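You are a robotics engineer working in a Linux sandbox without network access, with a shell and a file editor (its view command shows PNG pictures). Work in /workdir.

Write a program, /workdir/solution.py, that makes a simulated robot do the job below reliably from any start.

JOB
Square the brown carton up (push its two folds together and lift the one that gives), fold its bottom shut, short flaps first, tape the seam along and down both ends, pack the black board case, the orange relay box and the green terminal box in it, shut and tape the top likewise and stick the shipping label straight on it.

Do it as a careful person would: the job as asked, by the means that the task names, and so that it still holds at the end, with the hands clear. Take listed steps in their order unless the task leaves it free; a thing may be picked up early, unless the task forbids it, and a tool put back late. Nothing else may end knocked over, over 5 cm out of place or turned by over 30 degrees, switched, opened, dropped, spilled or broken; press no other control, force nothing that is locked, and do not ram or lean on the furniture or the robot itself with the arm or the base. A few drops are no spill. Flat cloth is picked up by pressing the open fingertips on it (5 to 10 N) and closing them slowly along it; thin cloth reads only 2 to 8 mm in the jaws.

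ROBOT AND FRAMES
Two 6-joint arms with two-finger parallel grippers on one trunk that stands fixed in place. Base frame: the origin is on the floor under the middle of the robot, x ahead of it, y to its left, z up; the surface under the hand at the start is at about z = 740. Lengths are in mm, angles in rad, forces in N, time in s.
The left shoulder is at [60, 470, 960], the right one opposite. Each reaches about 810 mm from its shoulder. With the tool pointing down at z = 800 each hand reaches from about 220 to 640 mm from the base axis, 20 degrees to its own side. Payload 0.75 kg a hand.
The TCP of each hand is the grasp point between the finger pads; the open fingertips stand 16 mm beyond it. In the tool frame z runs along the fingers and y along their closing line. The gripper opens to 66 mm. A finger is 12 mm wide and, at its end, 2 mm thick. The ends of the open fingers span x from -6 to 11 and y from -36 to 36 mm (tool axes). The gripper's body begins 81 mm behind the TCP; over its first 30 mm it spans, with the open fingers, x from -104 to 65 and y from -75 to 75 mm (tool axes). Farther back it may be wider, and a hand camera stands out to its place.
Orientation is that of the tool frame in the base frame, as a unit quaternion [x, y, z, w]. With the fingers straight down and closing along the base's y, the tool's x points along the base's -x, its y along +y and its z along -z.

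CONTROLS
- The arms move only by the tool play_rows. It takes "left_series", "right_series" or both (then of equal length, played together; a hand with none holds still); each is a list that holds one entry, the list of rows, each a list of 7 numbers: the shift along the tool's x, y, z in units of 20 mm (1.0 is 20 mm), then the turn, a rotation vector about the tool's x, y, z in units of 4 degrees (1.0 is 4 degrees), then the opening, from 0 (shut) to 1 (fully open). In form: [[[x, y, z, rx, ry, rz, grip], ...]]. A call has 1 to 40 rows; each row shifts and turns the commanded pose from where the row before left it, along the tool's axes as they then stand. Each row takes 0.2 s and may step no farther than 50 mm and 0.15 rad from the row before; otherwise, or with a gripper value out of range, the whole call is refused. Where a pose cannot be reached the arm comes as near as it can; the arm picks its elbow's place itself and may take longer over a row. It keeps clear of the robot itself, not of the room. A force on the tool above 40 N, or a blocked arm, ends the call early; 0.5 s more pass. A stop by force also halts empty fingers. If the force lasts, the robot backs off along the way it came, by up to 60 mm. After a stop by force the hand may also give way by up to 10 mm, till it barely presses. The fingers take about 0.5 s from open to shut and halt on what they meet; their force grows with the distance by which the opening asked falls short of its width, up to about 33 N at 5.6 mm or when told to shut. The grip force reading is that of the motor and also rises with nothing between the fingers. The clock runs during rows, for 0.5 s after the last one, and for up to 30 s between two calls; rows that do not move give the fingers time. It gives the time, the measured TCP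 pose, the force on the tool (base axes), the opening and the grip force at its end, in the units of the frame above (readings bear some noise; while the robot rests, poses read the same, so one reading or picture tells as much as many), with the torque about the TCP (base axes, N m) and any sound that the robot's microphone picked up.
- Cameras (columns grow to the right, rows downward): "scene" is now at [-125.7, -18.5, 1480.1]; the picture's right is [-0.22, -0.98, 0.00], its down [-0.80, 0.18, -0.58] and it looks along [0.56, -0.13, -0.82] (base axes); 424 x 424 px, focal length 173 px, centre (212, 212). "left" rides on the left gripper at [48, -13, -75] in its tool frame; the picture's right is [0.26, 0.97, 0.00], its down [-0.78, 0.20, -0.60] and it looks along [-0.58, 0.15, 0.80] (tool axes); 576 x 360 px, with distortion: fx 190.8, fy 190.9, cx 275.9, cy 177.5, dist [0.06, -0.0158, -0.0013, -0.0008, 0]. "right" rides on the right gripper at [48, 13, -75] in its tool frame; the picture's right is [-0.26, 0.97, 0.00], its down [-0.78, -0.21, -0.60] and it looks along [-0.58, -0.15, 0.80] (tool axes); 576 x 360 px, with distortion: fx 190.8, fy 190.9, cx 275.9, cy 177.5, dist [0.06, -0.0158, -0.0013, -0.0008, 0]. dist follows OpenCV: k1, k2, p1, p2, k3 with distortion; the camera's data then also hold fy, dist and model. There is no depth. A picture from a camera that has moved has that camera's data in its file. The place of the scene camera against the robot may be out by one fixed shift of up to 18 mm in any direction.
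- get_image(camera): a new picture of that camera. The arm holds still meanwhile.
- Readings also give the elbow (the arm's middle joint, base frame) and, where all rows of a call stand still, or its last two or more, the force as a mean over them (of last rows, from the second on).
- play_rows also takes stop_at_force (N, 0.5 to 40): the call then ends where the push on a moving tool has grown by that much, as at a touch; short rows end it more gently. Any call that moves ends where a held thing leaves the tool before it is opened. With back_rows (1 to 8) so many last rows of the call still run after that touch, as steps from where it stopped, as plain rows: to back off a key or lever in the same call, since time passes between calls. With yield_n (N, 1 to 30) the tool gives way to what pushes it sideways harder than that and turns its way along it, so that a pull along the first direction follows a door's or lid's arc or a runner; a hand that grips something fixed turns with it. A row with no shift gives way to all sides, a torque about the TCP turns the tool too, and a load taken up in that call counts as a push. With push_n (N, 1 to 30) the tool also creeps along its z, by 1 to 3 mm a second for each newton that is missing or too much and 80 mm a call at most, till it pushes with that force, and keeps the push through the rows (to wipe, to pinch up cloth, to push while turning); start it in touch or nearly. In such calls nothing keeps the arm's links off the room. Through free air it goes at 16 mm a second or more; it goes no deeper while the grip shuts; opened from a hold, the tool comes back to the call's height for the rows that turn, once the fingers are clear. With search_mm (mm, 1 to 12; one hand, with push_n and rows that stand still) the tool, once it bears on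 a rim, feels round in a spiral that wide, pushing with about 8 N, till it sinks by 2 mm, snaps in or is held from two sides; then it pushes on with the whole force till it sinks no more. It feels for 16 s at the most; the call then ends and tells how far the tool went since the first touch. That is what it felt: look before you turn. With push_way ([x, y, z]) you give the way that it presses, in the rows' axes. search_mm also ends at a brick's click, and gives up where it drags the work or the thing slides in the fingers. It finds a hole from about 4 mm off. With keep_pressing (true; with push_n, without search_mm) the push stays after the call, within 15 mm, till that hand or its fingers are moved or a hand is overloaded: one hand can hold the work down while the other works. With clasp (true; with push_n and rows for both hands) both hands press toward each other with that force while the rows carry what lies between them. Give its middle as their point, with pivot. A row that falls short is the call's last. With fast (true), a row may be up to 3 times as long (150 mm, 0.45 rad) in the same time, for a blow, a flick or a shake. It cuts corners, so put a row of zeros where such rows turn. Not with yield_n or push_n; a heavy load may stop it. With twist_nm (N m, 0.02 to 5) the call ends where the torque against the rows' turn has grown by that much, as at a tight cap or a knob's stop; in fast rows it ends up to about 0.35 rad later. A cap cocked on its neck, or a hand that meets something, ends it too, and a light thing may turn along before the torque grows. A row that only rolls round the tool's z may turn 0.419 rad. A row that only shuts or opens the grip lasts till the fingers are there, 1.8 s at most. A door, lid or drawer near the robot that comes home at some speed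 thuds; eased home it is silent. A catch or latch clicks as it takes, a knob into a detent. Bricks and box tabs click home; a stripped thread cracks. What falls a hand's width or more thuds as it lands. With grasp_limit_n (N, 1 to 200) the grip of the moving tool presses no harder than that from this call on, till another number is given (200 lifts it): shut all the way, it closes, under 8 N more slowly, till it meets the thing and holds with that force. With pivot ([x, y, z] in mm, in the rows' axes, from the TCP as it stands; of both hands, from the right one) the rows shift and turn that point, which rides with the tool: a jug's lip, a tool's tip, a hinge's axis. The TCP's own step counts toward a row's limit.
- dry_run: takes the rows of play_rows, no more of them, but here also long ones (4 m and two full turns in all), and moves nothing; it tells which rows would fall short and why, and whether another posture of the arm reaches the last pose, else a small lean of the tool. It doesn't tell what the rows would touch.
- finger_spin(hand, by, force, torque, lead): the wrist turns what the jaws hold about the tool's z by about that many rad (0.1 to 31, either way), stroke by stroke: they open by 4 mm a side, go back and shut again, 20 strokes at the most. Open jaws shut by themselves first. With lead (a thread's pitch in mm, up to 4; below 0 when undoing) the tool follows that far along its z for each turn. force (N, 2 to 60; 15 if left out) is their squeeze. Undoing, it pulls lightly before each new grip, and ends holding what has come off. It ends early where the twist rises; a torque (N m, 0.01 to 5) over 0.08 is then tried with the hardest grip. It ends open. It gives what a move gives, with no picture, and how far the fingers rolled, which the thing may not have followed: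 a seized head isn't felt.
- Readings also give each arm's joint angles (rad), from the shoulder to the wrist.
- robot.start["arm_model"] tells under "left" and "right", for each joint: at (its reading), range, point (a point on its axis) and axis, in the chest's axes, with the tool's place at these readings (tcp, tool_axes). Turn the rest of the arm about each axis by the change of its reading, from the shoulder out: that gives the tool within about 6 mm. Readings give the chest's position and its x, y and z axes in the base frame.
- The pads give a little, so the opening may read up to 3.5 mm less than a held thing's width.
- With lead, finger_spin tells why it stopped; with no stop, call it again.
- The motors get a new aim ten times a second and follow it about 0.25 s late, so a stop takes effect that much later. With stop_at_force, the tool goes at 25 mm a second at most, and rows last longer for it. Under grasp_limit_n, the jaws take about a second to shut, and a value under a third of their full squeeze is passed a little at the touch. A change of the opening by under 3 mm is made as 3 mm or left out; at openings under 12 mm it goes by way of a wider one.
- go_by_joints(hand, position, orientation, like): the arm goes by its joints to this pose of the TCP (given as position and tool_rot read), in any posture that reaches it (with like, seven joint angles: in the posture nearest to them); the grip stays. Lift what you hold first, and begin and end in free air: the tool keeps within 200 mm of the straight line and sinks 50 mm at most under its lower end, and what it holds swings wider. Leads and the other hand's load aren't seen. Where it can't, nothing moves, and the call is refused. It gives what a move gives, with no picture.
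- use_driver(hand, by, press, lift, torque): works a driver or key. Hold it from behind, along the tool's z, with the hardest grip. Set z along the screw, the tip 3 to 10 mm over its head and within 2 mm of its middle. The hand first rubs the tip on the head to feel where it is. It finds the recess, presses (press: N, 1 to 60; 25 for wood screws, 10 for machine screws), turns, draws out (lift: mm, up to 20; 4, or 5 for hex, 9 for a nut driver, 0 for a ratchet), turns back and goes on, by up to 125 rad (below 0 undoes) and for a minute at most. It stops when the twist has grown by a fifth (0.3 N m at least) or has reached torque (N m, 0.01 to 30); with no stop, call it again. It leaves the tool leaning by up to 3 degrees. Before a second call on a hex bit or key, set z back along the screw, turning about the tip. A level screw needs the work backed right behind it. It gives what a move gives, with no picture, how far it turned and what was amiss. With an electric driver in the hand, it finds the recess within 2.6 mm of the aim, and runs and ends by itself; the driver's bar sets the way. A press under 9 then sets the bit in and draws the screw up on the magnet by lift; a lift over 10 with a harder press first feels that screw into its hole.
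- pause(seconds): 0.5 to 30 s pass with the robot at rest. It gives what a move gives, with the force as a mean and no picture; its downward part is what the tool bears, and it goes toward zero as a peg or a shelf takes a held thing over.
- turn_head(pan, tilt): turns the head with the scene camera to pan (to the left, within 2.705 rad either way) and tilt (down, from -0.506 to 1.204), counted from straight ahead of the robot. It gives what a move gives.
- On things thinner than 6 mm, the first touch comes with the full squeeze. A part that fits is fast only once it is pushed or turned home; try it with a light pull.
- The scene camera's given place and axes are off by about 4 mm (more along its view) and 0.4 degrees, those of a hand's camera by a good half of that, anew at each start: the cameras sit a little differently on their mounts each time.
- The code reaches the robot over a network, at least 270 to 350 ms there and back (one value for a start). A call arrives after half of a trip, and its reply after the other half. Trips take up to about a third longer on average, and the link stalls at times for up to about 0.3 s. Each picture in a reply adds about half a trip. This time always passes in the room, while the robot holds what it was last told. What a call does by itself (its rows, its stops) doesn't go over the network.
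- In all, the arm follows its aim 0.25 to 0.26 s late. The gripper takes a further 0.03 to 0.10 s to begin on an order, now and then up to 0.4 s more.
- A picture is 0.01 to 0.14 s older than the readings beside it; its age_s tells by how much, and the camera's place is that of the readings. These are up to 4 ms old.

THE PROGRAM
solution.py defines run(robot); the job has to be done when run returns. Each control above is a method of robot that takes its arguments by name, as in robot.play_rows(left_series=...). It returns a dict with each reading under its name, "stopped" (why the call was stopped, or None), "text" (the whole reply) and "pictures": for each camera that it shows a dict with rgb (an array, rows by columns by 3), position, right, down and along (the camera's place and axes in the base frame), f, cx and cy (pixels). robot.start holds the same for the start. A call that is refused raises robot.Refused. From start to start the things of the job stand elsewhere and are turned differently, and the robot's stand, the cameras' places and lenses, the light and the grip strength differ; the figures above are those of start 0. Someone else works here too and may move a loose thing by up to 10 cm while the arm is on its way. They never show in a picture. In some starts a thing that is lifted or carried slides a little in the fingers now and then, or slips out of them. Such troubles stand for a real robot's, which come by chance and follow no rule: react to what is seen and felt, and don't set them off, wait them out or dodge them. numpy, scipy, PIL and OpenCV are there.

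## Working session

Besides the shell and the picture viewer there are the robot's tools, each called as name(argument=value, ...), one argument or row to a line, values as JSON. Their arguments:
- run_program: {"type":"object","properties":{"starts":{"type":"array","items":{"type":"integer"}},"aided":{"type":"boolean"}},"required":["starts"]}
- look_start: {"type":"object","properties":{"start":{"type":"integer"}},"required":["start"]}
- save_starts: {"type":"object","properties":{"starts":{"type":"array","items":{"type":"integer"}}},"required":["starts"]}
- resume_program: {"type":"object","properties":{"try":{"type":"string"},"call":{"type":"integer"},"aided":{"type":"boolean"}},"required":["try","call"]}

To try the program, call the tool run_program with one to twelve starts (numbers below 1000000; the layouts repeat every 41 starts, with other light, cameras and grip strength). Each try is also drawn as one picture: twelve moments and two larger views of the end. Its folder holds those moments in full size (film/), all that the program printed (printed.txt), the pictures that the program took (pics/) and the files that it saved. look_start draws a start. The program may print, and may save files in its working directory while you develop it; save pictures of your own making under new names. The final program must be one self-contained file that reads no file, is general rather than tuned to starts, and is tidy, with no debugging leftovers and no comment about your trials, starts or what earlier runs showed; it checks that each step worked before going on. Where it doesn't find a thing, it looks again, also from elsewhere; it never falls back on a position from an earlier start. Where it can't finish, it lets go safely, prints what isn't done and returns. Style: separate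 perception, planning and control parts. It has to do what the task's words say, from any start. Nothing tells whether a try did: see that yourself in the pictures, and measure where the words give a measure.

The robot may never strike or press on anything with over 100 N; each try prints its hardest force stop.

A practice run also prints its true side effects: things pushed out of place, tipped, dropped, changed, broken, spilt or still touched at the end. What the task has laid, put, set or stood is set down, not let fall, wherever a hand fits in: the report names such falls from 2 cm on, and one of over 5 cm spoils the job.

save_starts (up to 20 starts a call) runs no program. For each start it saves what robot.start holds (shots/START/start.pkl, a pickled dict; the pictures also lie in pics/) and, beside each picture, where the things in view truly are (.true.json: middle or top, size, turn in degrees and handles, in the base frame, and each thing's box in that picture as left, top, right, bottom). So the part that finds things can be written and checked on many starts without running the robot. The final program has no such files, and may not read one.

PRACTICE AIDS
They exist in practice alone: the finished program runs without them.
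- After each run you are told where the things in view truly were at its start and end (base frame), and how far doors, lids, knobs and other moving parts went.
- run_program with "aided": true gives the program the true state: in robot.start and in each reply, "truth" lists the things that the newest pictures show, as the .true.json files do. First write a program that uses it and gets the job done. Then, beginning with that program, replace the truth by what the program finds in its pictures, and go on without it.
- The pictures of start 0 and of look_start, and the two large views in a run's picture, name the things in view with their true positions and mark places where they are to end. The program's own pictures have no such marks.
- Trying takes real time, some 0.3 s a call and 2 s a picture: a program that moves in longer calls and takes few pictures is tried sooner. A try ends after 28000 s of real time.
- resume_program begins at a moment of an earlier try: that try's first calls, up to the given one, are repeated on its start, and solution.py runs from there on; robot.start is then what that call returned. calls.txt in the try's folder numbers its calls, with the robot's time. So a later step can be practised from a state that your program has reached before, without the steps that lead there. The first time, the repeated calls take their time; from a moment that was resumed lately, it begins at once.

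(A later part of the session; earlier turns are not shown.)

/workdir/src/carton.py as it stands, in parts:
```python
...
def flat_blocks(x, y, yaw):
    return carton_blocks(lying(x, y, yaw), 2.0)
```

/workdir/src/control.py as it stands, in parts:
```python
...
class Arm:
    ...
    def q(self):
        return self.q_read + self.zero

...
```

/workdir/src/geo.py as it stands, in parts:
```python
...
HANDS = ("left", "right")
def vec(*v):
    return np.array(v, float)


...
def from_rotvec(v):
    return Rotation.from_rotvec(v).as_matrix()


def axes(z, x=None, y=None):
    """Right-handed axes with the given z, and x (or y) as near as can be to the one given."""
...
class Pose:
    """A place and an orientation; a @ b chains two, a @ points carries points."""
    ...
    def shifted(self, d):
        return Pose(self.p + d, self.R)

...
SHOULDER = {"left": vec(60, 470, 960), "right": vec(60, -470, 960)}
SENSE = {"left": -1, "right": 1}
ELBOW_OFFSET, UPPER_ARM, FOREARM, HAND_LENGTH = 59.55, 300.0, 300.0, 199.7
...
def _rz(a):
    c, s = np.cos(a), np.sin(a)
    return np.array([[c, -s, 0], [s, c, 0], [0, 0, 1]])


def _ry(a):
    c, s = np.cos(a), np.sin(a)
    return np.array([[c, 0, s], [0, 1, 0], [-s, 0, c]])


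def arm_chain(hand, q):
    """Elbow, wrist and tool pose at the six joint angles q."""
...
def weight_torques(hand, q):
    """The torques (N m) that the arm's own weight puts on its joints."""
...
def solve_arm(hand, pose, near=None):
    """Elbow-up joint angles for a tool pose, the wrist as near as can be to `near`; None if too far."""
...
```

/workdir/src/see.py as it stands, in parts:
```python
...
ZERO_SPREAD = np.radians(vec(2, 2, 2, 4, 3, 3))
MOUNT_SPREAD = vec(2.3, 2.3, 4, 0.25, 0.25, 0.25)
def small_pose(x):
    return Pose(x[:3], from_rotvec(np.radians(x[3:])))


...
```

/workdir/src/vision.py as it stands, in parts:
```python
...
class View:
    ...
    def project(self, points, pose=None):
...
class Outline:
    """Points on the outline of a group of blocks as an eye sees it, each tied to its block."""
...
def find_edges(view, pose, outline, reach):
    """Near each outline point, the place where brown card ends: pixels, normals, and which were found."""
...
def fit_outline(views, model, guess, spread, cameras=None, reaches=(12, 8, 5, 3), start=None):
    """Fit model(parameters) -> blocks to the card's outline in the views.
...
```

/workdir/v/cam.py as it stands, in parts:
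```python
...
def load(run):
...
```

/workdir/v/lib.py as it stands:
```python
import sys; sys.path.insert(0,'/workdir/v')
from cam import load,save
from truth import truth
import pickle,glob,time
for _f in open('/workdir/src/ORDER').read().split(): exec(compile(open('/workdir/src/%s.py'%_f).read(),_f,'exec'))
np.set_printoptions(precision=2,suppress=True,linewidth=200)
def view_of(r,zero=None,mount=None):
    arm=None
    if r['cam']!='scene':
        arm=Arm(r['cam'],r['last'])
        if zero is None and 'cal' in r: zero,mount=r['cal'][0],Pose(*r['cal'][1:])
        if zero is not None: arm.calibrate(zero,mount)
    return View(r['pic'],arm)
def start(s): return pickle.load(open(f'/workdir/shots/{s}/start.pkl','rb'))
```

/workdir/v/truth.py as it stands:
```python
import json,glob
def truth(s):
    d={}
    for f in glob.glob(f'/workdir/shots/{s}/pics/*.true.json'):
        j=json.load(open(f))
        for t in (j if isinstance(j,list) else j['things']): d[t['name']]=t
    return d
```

run_program(
  starts=[34,17],
  aided=true,
)

```text
start 34: the program ran to its end; ended at 187 s after 89 calls; force stops 0; side effects: none; picture: runs/017_start34/film.png
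truly, at the start (base frame, mm): brown carton middle [329.0, -143.0, 742.0], turned -85.0 degrees; black board case middle [471.0, 205.0, 753.0], turned 152.0 degrees; brown carton inside top [287.0, -147.0, 818.0], turned -85.0 degrees; orange relay box middle [323.0, 215.0, 757.0], turned -132.0 degrees; green terminal box middle [419.0, 95.0, 755.0], turned -76.0 degrees; shipping label middle [595.0, 108.0, 815.0], turned -95.0 degrees; brown carton left wall middle [326.0, -108.0, 748.0], turned to 2.0 degrees (shut 90.0, open 0.0); brown carton left top flap middle [408.0, -101.0, 748.0], turned to 0.0 degrees (shut 90.0, open 0.0); brown carton left bottom flap middle [244.0, -115.0, 748.0], turned to 0.0 degrees (shut 90.0, open 0.0); brown carton front top flap middle [415.0, -136.0, 742.0], turned to 0.0 degrees (shut 90.0, open 0.0); brown carton front bottom flap middle [243.0, -151.0, 742.0], turned to 0.0 degrees (shut 90.0, open 0.0); brown carton back wall middle [342.0, -293.0, 751.0], turned to 178.0 degrees (shut 90.0, open 0.0); label feeder middle [620.0, 105.0, 777.0], turned -95.0 degrees; brown carton back top flap middle [428.0, -285.0, 751.0], turned to 0.0 degrees (shut 90.0, open 0.0); brown carton back bottom flap middle [256.0, -300.0, 751.0], turned to 0.0 degrees (shut 90.0, open 0.0)
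truly, at the end (base frame, mm): brown carton middle [329.0, -143.0, 742.0], turned -84.0 degrees; black board case middle [471.0, 205.0, 753.0], turned 152.0 degrees; brown carton inside top [287.0, -147.0, 818.0], turned -84.0 degrees; orange relay box middle [323.0, 215.0, 757.0], turned -132.0 degrees; green terminal box middle [419.0, 95.0, 755.0], turned -76.0 degrees; shipping label middle [595.0, 108.0, 815.0], turned -95.0 degrees
truly, parts that move: brown carton left wall turns from 90 (shut) to 0 (open) degrees: 2 at the start, 2 to 2 on the way, 2 at the end; brown carton left top flap turns from 90 (shut) to 0 (open) degrees: 0 at the start, 0 to 0 on the way, 0 at the end; brown carton left bottom flap turns from 90 (shut) to 0 (open) degrees: 0 at the start, 0 to 0 on the way, 0 at the end; brown carton front top flap turns from 90 (shut) to 0 (open) degrees: 0 at the start, 0 to 0 on the way, 0 at the end; brown carton front bottom flap turns from 90 (shut) to 0 (open) degrees: 0 at the start, 0 to 0 on the way, 0 at the end; brown carton back wall turns from 90 (shut) to 0 (open) degrees: 178 at the start, 178 to 178 on the way, 178 at the end; brown carton back top flap turns from 90 (shut) to 0 (open) degrees: 0 at the start, 0 to 0 on the way, 0 at the end; brown carton back bottom flap turns from 90 (shut) to 0 (open) degrees: 0 at the start, 0 to 0 on the way, 0 at the end

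start 17: the program ran to its end; ended at 195 s after 92 calls; force stops 0; side effects: none; picture: runs/017_start17/film.png
truly, at the start (base frame, mm): brown carton middle [425.0, -135.0, 742.0], turned -90.0 degrees; black board case middle [479.0, 236.0, 753.0], turned 173.0 degrees; brown carton inside top [383.0, -135.0, 818.0], turned -90.0 degrees; orange relay box middle [367.0, 69.0, 757.0], turned 174.0 degrees; green terminal box middle [341.0, 196.0, 755.0], turned 75.0 degrees; shipping label middle [535.0, 110.0, 815.0], turned -90.0 degrees; brown carton back bottom flap middle [339.0, -285.0, 751.0], turned to 0.0 degrees (shut 90.0, open 0.0); brown carton front bottom flap middle [339.0, -135.0, 742.0], turned to 0.0 degrees (shut 90.0, open 0.0); brown carton back wall middle [425.0, -285.0, 751.0], turned to 178.0 degrees (shut 90.0, open 0.0); brown carton left bottom flap middle [343.0, -100.0, 748.0], turned to 0.0 degrees (shut 90.0, open 0.0); brown carton left wall middle [425.0, -100.0, 748.0], turned to 2.0 degrees (shut 90.0, open 0.0); brown carton back top flap middle [511.0, -285.0, 751.0], turned to 0.0 degrees (shut 90.0, open 0.0); brown carton front top flap middle [511.0, -135.0, 742.0], turned to 0.0 degrees (shut 90.0, open 0.0); brown carton left top flap middle [507.0, -100.0, 748.0], turned to 0.0 degrees (shut 90.0, open 0.0); label feeder middle [561.0, 110.0, 777.0], turned -90.0 degrees; blue tape gun middle [449.0, -533.0, 769.0], turned 5.0 degrees
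truly, at the end (base frame, mm): black board case middle [479.0, 236.0, 753.0], turned 173.0 degrees; brown carton inside top [384.0, -134.0, 818.0], turned -90.0 degrees; orange relay box middle [367.0, 69.0, 757.0], turned 174.0 degrees; green terminal box middle [341.0, 196.0, 755.0], turned 75.0 degrees; shipping label middle [535.0, 110.0, 815.0], turned -90.0 degrees
truly, parts that move: brown carton back bottom flap turns from 90 (shut) to 0 (open) degrees: 0 at the start, 0 to 0 on the way, 0 at the end; brown carton front bottom flap turns from 90 (shut) to 0 (open) degrees: 0 at the start, 0 to 0 on the way, -0 at the end; brown carton back wall turns from 90 (shut) to 0 (open) degrees: 178 at the start, 178 to 178 on the way, 178 at the end; brown carton left bottom flap turns from 90 (shut) to 0 (open) degrees: 0 at the start, 0 to 0 on the way, 0 at the end; brown carton left wall turns from 90 (shut) to 0 (open) degrees: 2 at the start, 2 to 2 on the way, 2 at the end; brown carton back top flap turns from 90 (shut) to 0 (open) degrees: 0 at the start, 0 to 0 on the way, 0 at the end; brown carton front top flap turns from 90 (shut) to 0 (open) degrees: 0 at the start, 0 to 0 on the way, 0 at the end; brown carton left top flap turns from 90 (shut) to 0 (open) degrees: 0 at the start, 0 to 0 on the way, 0 at the end
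```

```bash
cd /workdir; ./lg 0 017_start34 | cut -c1-230;  ./lg 0 017_start17 | grep -v '^#' | cut -c1-230; ls cal
```

```text
19:50:03
runs/017_start34
#33 R(161 -309 1043) e(-8 27 27)6 F(-2 3 3)  Lw=2.0 |carton (329 -143 742) y-85 t0 right hand out of reach, approached as far as the arm can: row 20 (row 20: the arm would meet the robot's body; short by 9.0 mm and 0.017 rad) 
flat [ 332.5 -156.3  -84. ] [ 323.2 -144.7  -85.7] {'name': 'brown carton', 'centre': [329.0, -143.0, 742.0], 'size': [220.0, 96.0, 4.0], 'yaw': -85.0, 'tilt': 0, 'foot_top_z': [740.0, 743.0]} [155, 145, 208, 152, 165, 185, 157, 1
left [2.37, 0.76, -0.58, -5.45, -0.55, -3.31] [-1.34, -2.09, 6.79, -0.02, 0.11, 0.13] sd [0.03, 0.05, 0.07, 0.03, 0.03, 0.26] [0.6 0.6 0.5]
right [0.12, -0.02, 0.03, -1.31, 2.72, 2.36] [1.36, 0.87, 1.02, -0.17, 0.42, 0.32] sd [0.09, 0.09, 0.07, 0.02, 0.04, 0.26] [0.5 0.5 0.3]
#38 L(320 -77 803) e(-0 -1 7)1 F(-7 10 4)  Lw=2.0 
#39 L(322 -79 803) e(2 -3 7)1 F(-8 12 2)  Lw=2.0 
#40 L(321 -76 797) e(0 0 0)0 F(1 -2 4)  Lw=2.0 
#41 L(319 -74 773) e(-2 2 -2)1 F(-1 2 4)  Lw=2.0 
#42 L(322 -76 774) e(1 0 -0)0 F(-7 11 4)  Lw=2.0 
#43 L(321 -75 772) e(1 0 -2)0 F(2 -3 3)  Lw=2.0 
#44 L(321 -76 774) e(1 -0 -1)0 F(-2 0 -6)  Lw=2.0 
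#45 L(322 -77 771) e(1 -1 2)0 F(-5 8 3)  Lw=2.0 
   tip z 17.3
#46 L(322 -77 770) e(2 -1 4)0 F(-3 6 4)  Lw=2.0 
   tip z 16.4
#47 L(322 -77 767) e(2 -1 5)0 F(-3 5 4)  Lw=2.0 
   tip z 13.8
#48 L(322 -76 764) e(1 -1 4)0 F(-6 10 6)  Lw=2.0 
   tip z 10.5
#49 L(323 -75 856) e(2 1 -1)0 F(-2 1 -5)  Lw=2.0 
#50 L(321 -74 796) e(0 -1 2)0 F(2 -2 4)  Lw=2.0 
#51 L(321 -74 796) e(-0 -0 1)0 F(2 -1 4)  Lw=2.0 
#52 L(321 -73 794) e(1 1 -1)0 F(-0 2 3)  Lw=2.0 
#53 L(321 -73 794) e(0 0 -1)0 F(1 0 3)  Lw=2.0 
#54 L(322 -74 795) e(1 -0 0)0 F(6 -8 -7)  Lw=2.0 
#55 L(321 -74 775) e(1 -1 2)0 F(-5 8 5)  Lw=2.0 
#56 L(321 -74 773) e(0 -1 1)0 F(2 -2 3)  Lw=2.0 
#57 L(320 -73 771) e(-1 1 -2)0 F(1 -2 1)  Lw=2.0 
#58 L(321 -74 774) e(1 -1 1)0 F(-1 1 -6)  Lw=2.0 
#59 L(321 -76 768) e(0 -2 1)0 F(-6 7 4)  Lw=2.0 
   tip z 16.7
#60 L(321 -75 764) e(-0 -2 0)0 F(-6 9 5)  Lw=2.0 
   tip z 12.7
#61 L(320 -75 762) e(-0 -2 1)0 F(-4 6 5)  Lw=2.0 
   tip z 10.5
#62 L(321 -76 761) e(-0 -3 3)0 F(-6 7 7)  Lw=2.0 |carton (329 -144 742) y-85 t0 
   tip z 9.3
#63 L(322 -74 853) e(2 -0 -1)0 F(2 -2 -6)  Lw=2.0 |carton (329 -143 742) y-85 t0 
#64 L(324 496 1270) e(-0 -1 2)1 F(4 1 7)  
#65 R(338 -352 801) e(-2 -1 3)0 F(2 -1 4)  Lw=2.0 |gun (490 -509 769) y-13 t0 
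#66 R(337 -352 800) e(-3 -1 2)0 F(-1 -0 3)  Lw=2.0 
#67 R(341 -351 799) e(2 0 1)0 F(-6 -2 5)  Lw=2.0 
#68 R(340 -350 797) e(0 1 -1)0 F(2 -0 4)  Lw=2.0 
#69 R(339 -351 798) e(-1 0 0)0 F(8 -0 -6)  Lw=2.0 
#70 R(337 -351 774) e(-3 -0 -1)1 F(-1 -2 4)  Lw=2.0 
#71 R(342 -351 776) e(2 1 1)0 F(-6 0 4)  Lw=2.0 
#72 R(341 -351 776) e(1 1 0)0 F(1 2 2)  Lw=2.0 
#73 R(339 -352 769) e(-1 -1 -0)0 F(-2 -0 6)  Lw=2.0 
   tip z 15.0
#74 R(339 -353 766) e(-0 -2 -0)0 F(-1 -1 5)  Lw=2.0 |carton (329 -143 746) y-85 t2 
   tip z 11.7
#75 R(340 -353 766) e(-0 -2 2)0 F(-7 -3 17)  Lw=2.0 
   tip z 11.1
#76 R(341 -352 766) e(2 -1 5)1 F(-8 -6 25)  Lw=2.0 |carton (330 -143 746) y-85 t2 
   tip z 11.3
#77 R(341 -352 858) e(1 -1 0)1 F(0 1 -7)  Lw=2.0 |carton (330 -142 742) y-85 t0 
#78 R(340 -355 795) e(0 0 0)0 F(1 -0 3)  Lw=2.0 
#79 R(340 -356 794) e(-0 -0 -0)0 F(1 -0 3)  Lw=2.0 
#80 R(342 -356 773) e(1 -0 1)0 F(-5 -1 6)  Lw=2.0 
#81 R(339 -355 772) e(-1 0 -1)0 F(3 -1 2)  Lw=2.0 
#82 R(343 -356 774) e(3 -0 2)1 F(-2 0 -6)  Lw=2.0 
#83 R(339 -355 772) e(-1 0 -1)1 F(1 1 3)  Lw=2.0 
#84 R(337 -355 765) e(-4 0 -1)1 F(-4 0 5)  Lw=2.0 
   tip z 13.8
#85 R(338 -356 762) e(-2 -0 -2)0 F(-4 -0 7)  Lw=2.0 |carton (329 -143 746) y-84 t2 
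   tip z 10.3
#86 R(338 -355 761) e(-2 0 1)0 F(-7 -2 16)  Lw=2.0 
   tip z 9.9
#87 R(339 -356 761) e(-1 -0 4)1 F(-9 -4 23)  Lw=2.0 
   tip z 10.0
#88 R(340 -356 855) e(0 -1 0)0 F(1 0 -7)  Lw=2.0 |carton (329 -143 742) y-84 t0 
#89 R(326 -496 1266) e(2 1 -2)1 F(1 -0 -6)  
19:50:03
runs/017_start17
flat [ 422. -135.  -90.] [ 423.5 -132.1  -89.6] {'name': 'brown carton', 'centre': [425.0, -135.0, 742.0], 'size': [220.0, 96.0, 4.0], 'yaw': -90.0, 'tilt': 0, 'foot_top_z': [740.0, 743.0]} [181, 182, 167, 185, 221, 175, 168, 182,
left [0.14, 0.08, 0.26, -1.63, 1.09, -0.58] [0.67, -1.9, 2.28, -0.01, 0.02, 0.01] sd [0.03, 0.06, 0.08, 0.03, 0.03, 0.27] [0.6 0.5 0.5]
right [1.11, -0.02, 0.32, -1.57, -1.1, -1.52] [1.75, -0.11, 3.71, 0.06, 0.07, 0.02] sd [0.08, 0.07, 0.06, 0.02, 0.03, 0.26] [0.5 0.5 0.3]
   tip z 19.7
   tip z 15.1
   tip z 10.5
   tip z 10.1
   tip z 19.9
   tip z 17.7
   tip z 13.6
   tip z 10.2
   tip z 16.2
   tip z 13.6
   tip z 11.0
   tip z 10.6
   tip z 15.4
   tip z 12.9
   tip z 10.0
   tip z 9.0
333_115_978_367_-198_986.pkl
376_181_1002_330_-126_1050.pkl
```

```bash
cd /workdir; cat > v/c5.py <<'E'
from lib import *
def fk(h,q,L):
    s=SENSE[h]; R=_rz(s*q[0])@_ry(q[1]); e=SHOULDER[h]+L[3:6]+R@vec(ELBOW_OFFSET,L[6],UPPER_ARM+L[0]); R=R@_ry(q[2]); w=e+(FOREARM+L[1])*R[:,2]
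    R=R@_rz(s*q[3])@_ry(q[4])@_rz(s*q[5]); return Pose(w+HAND_LENGTH*R[:,2],R)
for s,key in ((34,'376'),(17,'333')):
    p0=pickle.load(open(glob.glob('/workdir/cal/%s*'%key)[0],'rb'))
    rec=[r for r in load('016_start%d'%s)+load('017_start%d'%s) if r['cam']!='scene']; views=[view_of(r) for r in rec]
    T=truth(s)['brown carton']; c=np.r_[T['centre'][:2],T['yaw']]
    for name,Ls,cs,f in (('free',np.zeros(7),10,0),('fixed',np.zeros(7),.05,0),('links',vec(3,3,0,0,0,0,3),.05,0),('shoulder',vec(0,0,0,5,5,5,0),.05,0),('focal',np.zeros(7),.05,1),('focal free',np.zeros(7),10,1)):
        def cams(p):
            out=[]
            for v in views:
                o,l=(3,27) if v.hand=='left' else (15,34)
                if not hasattr(v,'f0'): v.f0,v.c0=v.focal,v.centre
                k=41 if v.hand=='left' else 44
                v.focal=v.f0+p[k]; v.centre=v.c0+p[k+1:k+3]
                out.append(fk(v.hand,v.q_read+p[o:o+6],p[l:l+7])@v.on_tool@small_pose(p[o+6:o+12]))
            return out
        g=np.r_[c,np.zeros(44)]; sp=np.r_[cs,cs,.4,ZERO_SPREAD,MOUNT_SPREAD,ZERO_SPREAD,MOUNT_SPREAD,Ls+1e-4,Ls+1e-4,[f*2+1e-4]*6]
        st=np.r_[p0,np.zeros(20)]
        p,sd,ag=fit_outline(views,lambda p:flat_blocks(*p[:3]),g,sp,cams,reaches=(8,4,3),start=st)
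        C=cams(p); B=flat_blocks(*p[:3]); e=[]
        for v,P in zip(views,C):
            o=Outline(B,P.p); uv,n,ok=find_edges(v,P,o,3); ok&=o.rim<1; e.append(((v.project(o.points,P)-uv)*n).sum(1)[ok])
        e=np.concatenate(e); print(s,name,p[:3]-c,'bias %.3f mad %.3f'%(np.median(e),np.median(abs(e))),'L',np.degrees(p[3:9]),p[9:12],'R',np.degrees(p[15:21]),p[21:24],p[27:][sp[27:]>.01])
E
cd v; python3 c5.py
```

```text
Traceback (most recent call last):
  File "/workdir/v/c5.py", line 21, in <module>
    p,sd,ag=fit_outline(views,lambda p:flat_blocks(*p[:3]),g,sp,cams,reaches=(8,4,3),start=st)
            ~~~~~~~~~~~^^^^^^^^^^^^^^^^^^^^^^^^^^^^^^^^^^^^^^^^^^^^^^^^^^^^^^^^^^^^^^^^^^^^^^^
  File "vision", line 121, in fit_outline
  File "/workdir/v/c5.py", line 17, in cams
    out.append(fk(v.hand,v.q_read+p[o:o+6],p[l:l+7])@v.on_tool@small_pose(p[o+6:o+12]))
               ~~^^^^^^^^^^^^^^^^^^^^^^^^^^^^^^^^^^^
  File "/workdir/v/c5.py", line 3, in fk
    s=SENSE[h]; R=_rz(s*q[0])@_ry(q[1]); e=SHOULDER[h]+L[3:6]+R@vec(ELBOW_OFFSET,L[6],UPPER_ARM+L[0]); R=R@_ry(q[2]); w=e+(FOREARM+L[1])*R[:,2]
                  ^^^
NameError: name '_rz' is not defined
```

```bash
cd /workdir/v; echo "__all__=[k for k in list(globals()) if not k.startswith('__')]" >> lib.py; python3 c5.py
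```

```text
34 free [-6.62  0.34 -0.81] bias -0.022 mad 0.236 L [ 2.38  0.84 -0.56 -5.45 -0.47 -3.28] [-1.28 -1.84  5.12] R [ 0.38 -0.08  0.04 -1.27  2.67  2.67] [1.54 0.82 1.18] []
34 fixed [-0.04  0.06 -0.44] bias -0.082 mad 0.295 L [ 1.9   0.93 -0.82 -5.49 -0.5  -3.35] [-0.74 -2.15  6.07] R [-0.1   0.1  -0.58 -1.32  2.8   2.06] [3.28 2.6  1.72] []
34 links [-0.02  0.01 -0.27] bias -0.074 mad 0.230 L [ 1.74  0.85 -0.58 -5.49 -0.42 -3.35] [-1.15 -2.1   5.7 ] R [-0.11 -0.06 -0.1  -1.22  3.02  1.94] [1.35 0.61 5.25] [ 1.74  1.77 -2.12  5.75  6.09 -2.12]
34 shoulder [-0.    0.   -0.22] bias 0.010 mad 0.215 L [ 1.76  0.64 -0.48 -5.45 -0.42 -3.31] [-1.17 -1.43  4.72] R [ 0.11 -0.18 -0.   -1.34  3.03  2.11] [ 1.51  1.14 -0.32] [ 0.01 -3.52 -2.08  7.19  2.79 -3.14]
34 focal [-0.04  0.05 -0.44] bias -0.064 mad 0.276 L [ 1.9   0.95 -0.85 -5.5  -0.48 -3.35] [-0.82 -2.35  4.31] R [-0.15  0.08 -0.58 -1.27  2.86  2.  ] [ 3.56  2.48 -0.11] [ 1.16 -0.04  0.11  1.61  0.41  0.28]
34 focal free [-6.64  0.37 -0.8 ] bias -0.014 mad 0.225 L [ 2.38  0.85 -0.58 -5.44 -0.46 -3.3 ] [-1.68 -1.96  4.1 ] R [ 0.38 -0.01 -0.07 -1.25  2.8   2.62] [ 1.64  0.62 -2.07] [ 0.65 -0.35 -0.11  2.6   0.27 -0.26]
17 free [-1.45  3.36  0.35] bias 0.020 mad 0.157 L [ 0.15  0.02  0.33 -1.66  1.11 -0.66] [ 0.71 -1.76  2.23] R [ 1.15 -0.09  0.36 -1.55 -1.12 -1.44] [ 1.9  -0.19  3.97] []
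17 fixed [-0.05  0.09  0.28] bias -0.053 mad 0.231 L [ 0.19  0.11  0.07 -1.69  1.02 -0.67] [ 0.97 -1.91  3.87] R [ 0.77  0.07  0.32 -1.59 -1.07 -1.63] [1.57 0.21 3.12] []
17 links [-0.01  0.02  0.24] bias -0.038 mad 0.164 L [ 0.21  0.12  0.25 -1.66  1.15 -0.68] [ 0.92 -2.22  3.06] R [ 0.76 -0.2   0.42 -1.6  -1.04 -1.63] [1.78 0.34 2.96] [ 2.5   1.62  0.3  -1.51  0.39  0.01]
17 shoulder [-0.    0.    0.16] bias 0.020 mad 0.149 L [ 0.32 -0.    0.35 -1.66  1.11 -0.67] [ 0.75 -1.72  2.15] R [ 0.65 -0.33  0.39 -1.59 -1.01 -1.69] [ 1.68 -0.24  3.63] [ 3.28 -2.44 -0.22 -1.36 -0.06 -2.21]
17 focal [-0.04  0.09  0.28] bias -0.057 mad 0.227 L [ 0.19  0.12  0.06 -1.69  1.03 -0.71] [ 0.6  -2.03  4.21] R [ 0.77  0.03  0.33 -1.59 -1.07 -1.63] [1.53 0.36 2.5 ] [-0.29 -0.37 -0.29  0.57 -0.06  0.24]
17 focal free [-1.36  3.53  0.36] bias 0.018 mad 0.152 L [ 0.13  0.03  0.33 -1.66  1.12 -0.7 ] [ 0.33 -1.93  2.39] R [ 1.16 -0.09  0.34 -1.55 -1.11 -1.47] [ 2.1  -0.11  3.59] [-0.16 -0.38 -0.43  0.35  0.24  0.19]
```

```bash
cd /workdir/v; cat > t4.py <<'E'
from lib import *
from scipy.optimize import least_squares
def calls(run):
    f=open(sorted(glob.glob(f'/workdir/runs/{run}*'))[-1]+'/calls.pkl','rb')
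    try:
        while 1: yield pickle.load(f)
    except EOFError: return
def meas(r,h): return Pose(r[h+'_position'],Rotation.from_quat(r[h+'_tool_rot']).as_matrix())
def seq(run,h):
    out=[]
    for n,(name,kw,r) in enumerate(calls(run)):
        if name=='start': cmd=meas(r,h); cmd=Pose(cmd.p+vec(1,0,9.5),axes(-Z,x=-X)); qc=solve_arm(h,cmd); p0=cmd; continue
        if name!='play_rows' or h+'_series' not in kw: continue
        if r['stopped'] or 'short by' in r['text']: break
        path=[]
        for row in kw[h+'_series'][0]:
            cmd=cmd@Pose(np.array(row[:3])*20,from_rotvec(np.radians(4)*np.array(row[3:6]))); qc=solve_arm(h,cmd,qc); path.append(qc)
        qm=np.delete(r[h+'_joint angles'],2); out.append(dict(n=n,path=np.array(path),P=cmd,qm=qm,taus=np.array([weight_torques(h,q) for q in path]),z=meas(r,h).p[2]))
    return out,p0
if __name__=='__main__':
  for run,h in (('017_start34','left'),('017_start17','left'),('017_start17','right')):
    D,p0=seq(run,h); print(run,h)
    prev=None
    for d in D[:44]:
        if prev is not None and run=='017_start17': print(d['n'],len(d['path']),'z%.0f'%d['z'],'dcmd',np.degrees(d['path'][-1]-prev['path'][-1]).round(1),'dq',np.degrees(d['qm']-prev['qm']).round(1),'e',np.degrees(d['qm']-d['path'][-1]).round(2),d['taus'][-1][1:3].round(1)) if h=='left' else 0
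        prev=d
E
python3 t4.py
```

```text
017_start34 left
017_start17 left
3 20 z924 dcmd [ 50.5  67.   -1.8  74.4 -39.1  13.4] dq [ 50.6  67.5  -2.2  73.8 -38.5  12.9] e [ 0.08  0.77  0.24 -0.15  0.23 -0.32] [8.5 3.9]
5 23 z938 dcmd [  5.5  12.6 -45.4 -66.3  40.1 -59.4] dq [  5.4  12.2 -44.3 -65.9  39.1 -59.2] e [-0.08  0.35  1.32  0.22 -0.78 -0.19] [9.5 4. ]
7 7 z921 dcmd [ 13.3 -13.   24.9 -17.1 -15.3  -2.7] dq [ 13.6 -11.2  23.9 -17.3 -14.6  -2.3] e [ 0.28  2.17  0.32  0.02 -0.09  0.16] [8.6 4.1]
9 8 z944 dcmd [ 20.5   4.4   4.9 -41.5  16.7  33.1] dq [ 20.5   2.6   4.9 -41.2  16.2  32.9] e [ 0.26  0.37  0.36  0.33 -0.63 -0.09] [8.5 3.6]
11 23 z1008 dcmd [-11.2 -21.6  32.6 -61.4 -67.2 -75.9] dq [-11.2 -19.9  32.6 -63.  -65.9 -73.9] e [ 0.27  2.05  0.38 -1.28  0.66  1.91] [7.2 4.2]
13 15 z957 dcmd [ -1.6 -12.4  26.7   5.4  13.8  94. ] dq [ -1.6 -12.8  26.5   5.9  13.1  92.9] e [ 0.26  1.57  0.16 -0.77 -0.06  0.79] [5.3 3.6]
15 40 z963 dcmd [ -2.   42.3 -80.5  97.    0.  122.9] dq [ -2.   41.3 -79.5  97.7  -0.1 121.7] e [ 0.23  0.47  1.16 -0.04 -0.19 -0.43] [9.9 4.5]
16 3 z966 dcmd [-0.1  2.1 -4.   4.9  0.   6.2] dq [-0.1  1.8 -3.2  4.7 -0.6  6.1] e [ 0.26  0.17  2.06 -0.19 -0.79 -0.47] [10.1  4.6]
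18 13 z961 dcmd [-30.8  -0.1   9.9  73.3  15.9   5.6] dq [-31.1   0.4   8.3  73.3  16.3   5.2] e [-0.04  0.7   0.44 -0.13 -0.37 -0.85] [9.7 4.2]
20 26 z1270 dcmd [ -44.2  -81.4   32.8  -68.8   35.  -137.2] dq [ -44.2  -82.    33.3  -68.    34.5 -136.3] e [-0.07  0.11  1.    0.62 -0.86  0.07] [1.5 3.8]
39 25 z807 dcmd [ 55.6  88.6 -33.8  27.2 -38.5  73.8] dq [ 55.9  89.3 -34.1  26.4 -37.6  73.3] e [ 0.25  0.73  0.7  -0.17 -0.01 -0.41] [10.   4.1]
40 1 z808 dcmd [ 0. -0. -0. -0.  0.  0.] dq [ 0.   0.1 -0.2  0.2 -0.4 -0.1] e [ 0.25  0.84  0.47  0.   -0.41 -0.52] [10.   4.1]
41 1 z801 dcmd [-0.3  0.2  1.2 -0.4  0.8 -0. ] dq [-0.3  0.1  0.8  0.   0.4  0. ] e [ 0.22  0.71  0.08  0.39 -0.78 -0.51] [9.9 4. ]
42 1 z802 dcmd [ 0.3  0.2 -1.2 -0.1  0.1  0. ] dq [ 0.   0.3 -1.  -0.4  0.9  0.3] e [-0.05  0.85  0.35  0.09  0.03 -0.17] [10.   4.1]
43 1 z799 dcmd [ 0.1 -1.7  1.3  0.6 -1.1 -0.6] dq [ 0.2  0.1  0.6  0.3 -0.9 -0.4] e [-0.02  2.7  -0.41 -0.24  0.21  0.08] [9.9 4.1]
44 3 z776 dcmd [ 0.   3.8 -0.2  0.9 -2.  -1.3] dq [ 0.   2.   0.6  0.8 -2.  -1.5] e [-0.03  0.9   0.38 -0.31  0.22 -0.17] [10.  4.]
45 1 z781 dcmd [-0.   0.  -1.3  0.1  0.4  0.6] dq [ 0.1  0.1 -0.9  0.1 -0.2  0.4] e [ 0.09  0.95  0.77 -0.28 -0.35 -0.41] [10.  4.]
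46 1 z780 dcmd [-0.3 -1.7  1.  -0.   0.3 -0.4] dq [ 0.   0.  -0.1  0.   0.6  0.1] e [ 0.35  2.62 -0.36 -0.27 -0.07  0.1 ] [10.   4.1]
47 1 z780 dcmd [-0.1 -0.1  0.3 -0.  -0.6 -0.2] dq [-0.2  0.   0.2  0.1 -0.3 -0.5] e [ 0.26  2.71 -0.47 -0.15  0.22 -0.22] [10.   4.1]
48 2 z778 dcmd [ 0.   2.2 -0.3  0.2 -0.5 -0.4] dq [ 0.   0.   0.5  0.2 -1.1 -0.1] e [ 0.26  0.48  0.27 -0.23 -0.35  0.07] [10.  4.]
49 1 z773 dcmd [ 0.   0.3 -0.2  0.1 -0.2 -0.2] dq [0.  0.4 0.  0.  0.  0. ] e [ 0.26  0.55  0.47 -0.34 -0.1   0.24] [10.  4.]
50 1 z769 dcmd [-0.   0.3 -0.2  0.1 -0.2 -0.2] dq [ 0.   0.6 -0.4  0.   0.   0. ] e [ 0.26  0.85  0.31 -0.46  0.14  0.41] [10.  4.]
51 1 z768 dcmd [-0.   0.3 -0.3  0.1 -0.2 -0.2] dq [ 0.   0.3 -0.5  0.   0.   0. ] e [ 0.26  0.8   0.12 -0.57  0.38  0.58] [10.  4.]
52 5 z861 dcmd [ -0.  -10.3  -2.2  -4.   10.2   6.2] dq [-0.1 -8.6 -1.5 -3.7  9.5  5.5] e [ 0.2   2.47  0.81 -0.21 -0.27 -0.1 ] [9.8 4.2]
53 10 z803 dcmd [ -3.    2.7  18.   32.2 -19.8 -69.1] dq [ -2.9   1.   16.5  31.4 -19.2 -68. ] e [ 0.31  0.77 -0.66 -0.96  0.29  0.94] [9.6 3.9]
54 1 z802 dcmd [ 0. -0.  0. -0.  0.  0.] dq [-0.1  0.1  0.   0.1  0.   0. ] e [ 0.2   0.83 -0.66 -0.85  0.29  0.94] [9.6 3.9]
55 1 z800 dcmd [ 0.3  0.2  0.2  0.6 -0.  -0.9] dq [ 0.1  0.   0.7  1.8 -0.4 -2.5] e [ 0.06  0.62 -0.11  0.36 -0.11 -0.64] [9.6 3.9]
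56 1 z798 dcmd [-0.   0.2 -1.4 -1.5  0.7  1.9] dq [ 0.   0.2 -0.3 -1.1  0.4  1.4] e [ 0.06  0.63  0.91  0.8  -0.43 -1.11] [9.7 4. ]
57 1 z800 dcmd [-0.   0.  -0.2 -0.1  0.   0.2] dq [ 0.   0.1 -0.5 -0.5  0.1  0.6] e [ 0.06  0.69  0.67  0.4  -0.37 -0.68] [9.7 4. ]
58 3 z778 dcmd [ 0.   2.6 -0.5  2.7 -1.4 -3.3] dq [ 0.   2.9 -1.3  1.5 -0.3 -1.9] e [ 0.06  1.   -0.11 -0.81  0.77  0.68] [9.7 3.9]
59 1 z774 dcmd [ 0.  -2.   1.8  1.3 -0.9 -1.4] dq [ 0.  -0.2  1.4  1.7 -1.5 -2. ] e [ 0.06  2.78 -0.49 -0.34  0.17  0.1 ] [9.7 3.9]
60 1 z778 dcmd [-0.  -0.2 -1.2 -0.8  0.9  0.9] dq [ 0.  -0.2 -0.3 -0.3  0.6  0.4] e [ 0.06  2.73  0.43  0.13 -0.15 -0.37] [9.7 4. ]
61 2 z776 dcmd [ 0.   2.3 -0.2  1.  -0.6 -1.1] dq [ 0.   0.5 -0.5  0.8 -0.1 -1. ] e [ 0.06  0.92  0.1  -0.04  0.35 -0.22] [9.7 3.9]
62 1 z773 dcmd [ 0.   0.4 -0.1  0.3 -0.2 -0.4] dq [ 0.   0.3 -0.1  0.4 -0.1 -0.3] e [ 0.06  0.83  0.16  0.04  0.39 -0.18] [9.7 3.9]
63 1 z770 dcmd [ 0.   0.4 -0.1  0.3 -0.1 -0.4] dq [ 0.   0.4  0.   0.3 -0.1 -0.4] e [ 0.06  0.85  0.29  0.01  0.41 -0.2 ] [9.7 3.9]
64 1 z766 dcmd [ 0.   0.4 -0.1  0.3 -0.1 -0.4] dq [ 0.   0.4 -0.1  0.3 -0.2 -0.4] e [ 0.06  0.87  0.3  -0.01  0.36 -0.23] [9.8 3.9]
65 5 z861 dcmd [ -0.  -12.3   0.7 -10.8   6.2  13.5] dq [  0.  -10.4   0.7 -10.8   5.6  13.5] e [ 0.06  2.82  0.24  0.04 -0.3  -0.22] [9.5 4.2]
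66 22 z1270 dcmd [-52.7 -77.2  19.2 -48.3  45.9 -16.5] dq [-52.8 -80.   20.2 -47.6  45.2 -16.3] e [-0.01 -0.    1.23  0.7  -0.94 -0.07] [1.5 3.8]
017_start17 right
```

```bash
cd /workdir/v; cat > t5.py <<'E'
from t4 import *
def fit(sets):
  for run,h in sets:
    D,p0=seq(run,h); D=[d for d in D if d['z']>770]
    if len(D)<15: continue
    D0=seq(run,h)[0]
    def sim(x):
        E=Pose(x[:3],from_rotvec(x[3:6]/300)); g,f,k=x[6:12],x[12:18],x[18:24]; q=np.degrees(D0[0]['path'][0]); out=[]
        for d in D0:
            for c,t in zip(np.degrees(d['path']),d['taus']):
                w=f+k*abs(t); q=np.clip(q,c+g*t-w,c+g*t+w)
            dq=solve_arm(h,(E@d['P'].shifted(-p0.p)).shifted(p0.p),d['path'][-1])-d['path'][-1]
            if d['z']>770: out.append(np.radians(q)+dq)
        return np.array(out)
    qm=np.array([d['qm'] for d in D])
    so=least_squares(lambda x:np.r_[np.degrees(sim(x)-qm).ravel(),x[:6]*.02,x[6:18]*.05,x[18:]*vec(9,1,9,9,9,9)],np.r_[np.zeros(12),np.ones(6)*.2,np.zeros(6)],loss='soft_l1',f_scale=.1); x=so.x
    e=[arm_chain(h,a)[2].p-arm_chain(h,b)[2].p for a,b in zip(sim(x),qm)]
    print(run,h,len(D),'E',x[:3],np.degrees(x[3:6]/300),'\n g',x[6:12].round(3).tolist(),'f',x[12:18],'k',x[19].round(3),'\n rms',so.fun[:-24].reshape(-1,6).std(0),'mm',np.std(e,0))
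fit([(r,h) for r in sys.argv[1:] for h in HANDS])
E
python3 t5.py 017_start34 017_start17
```

```text
017_start34 left 38 E [ 0.59 -1.13 -1.55] [-0.23 -0.15 -0.22] 
 g [-0.0, 0.151, 0.136, 0.571, -0.337, 0.0] f [0.06 0.15 0.4  0.15 0.19 0.21] k 0.089 
 rms [0.12 0.2  0.32 0.36 0.25 0.41] mm [1.22 0.84 1.26]
017_start17 left 35 E [-0.55 -1.05 -2.  ] [-0.09 -0.16 -0.28] 
 g [0.0, 0.148, 0.105, 0.449, 0.076, 0.0] f [0.09 0.09 0.34 0.19 0.24 0.27] k 0.092 
 rms [0.1  0.14 0.31 0.29 0.25 0.35] mm [0.96 1.1  1.41]
017_start17 right 32 E [ 0.09  1.35 -2.38] [ 0.14 -0.28  0.28] 
 g [-0.0, 0.153, 0.132, 0.237, 0.189, 0.0] f [0.12 0.21 0.3  0.21 0.18 0.19] k 0.084 
 rms [0.08 0.1  0.14 0.19 0.15 0.24] mm [0.64 0.52 0.51]
```

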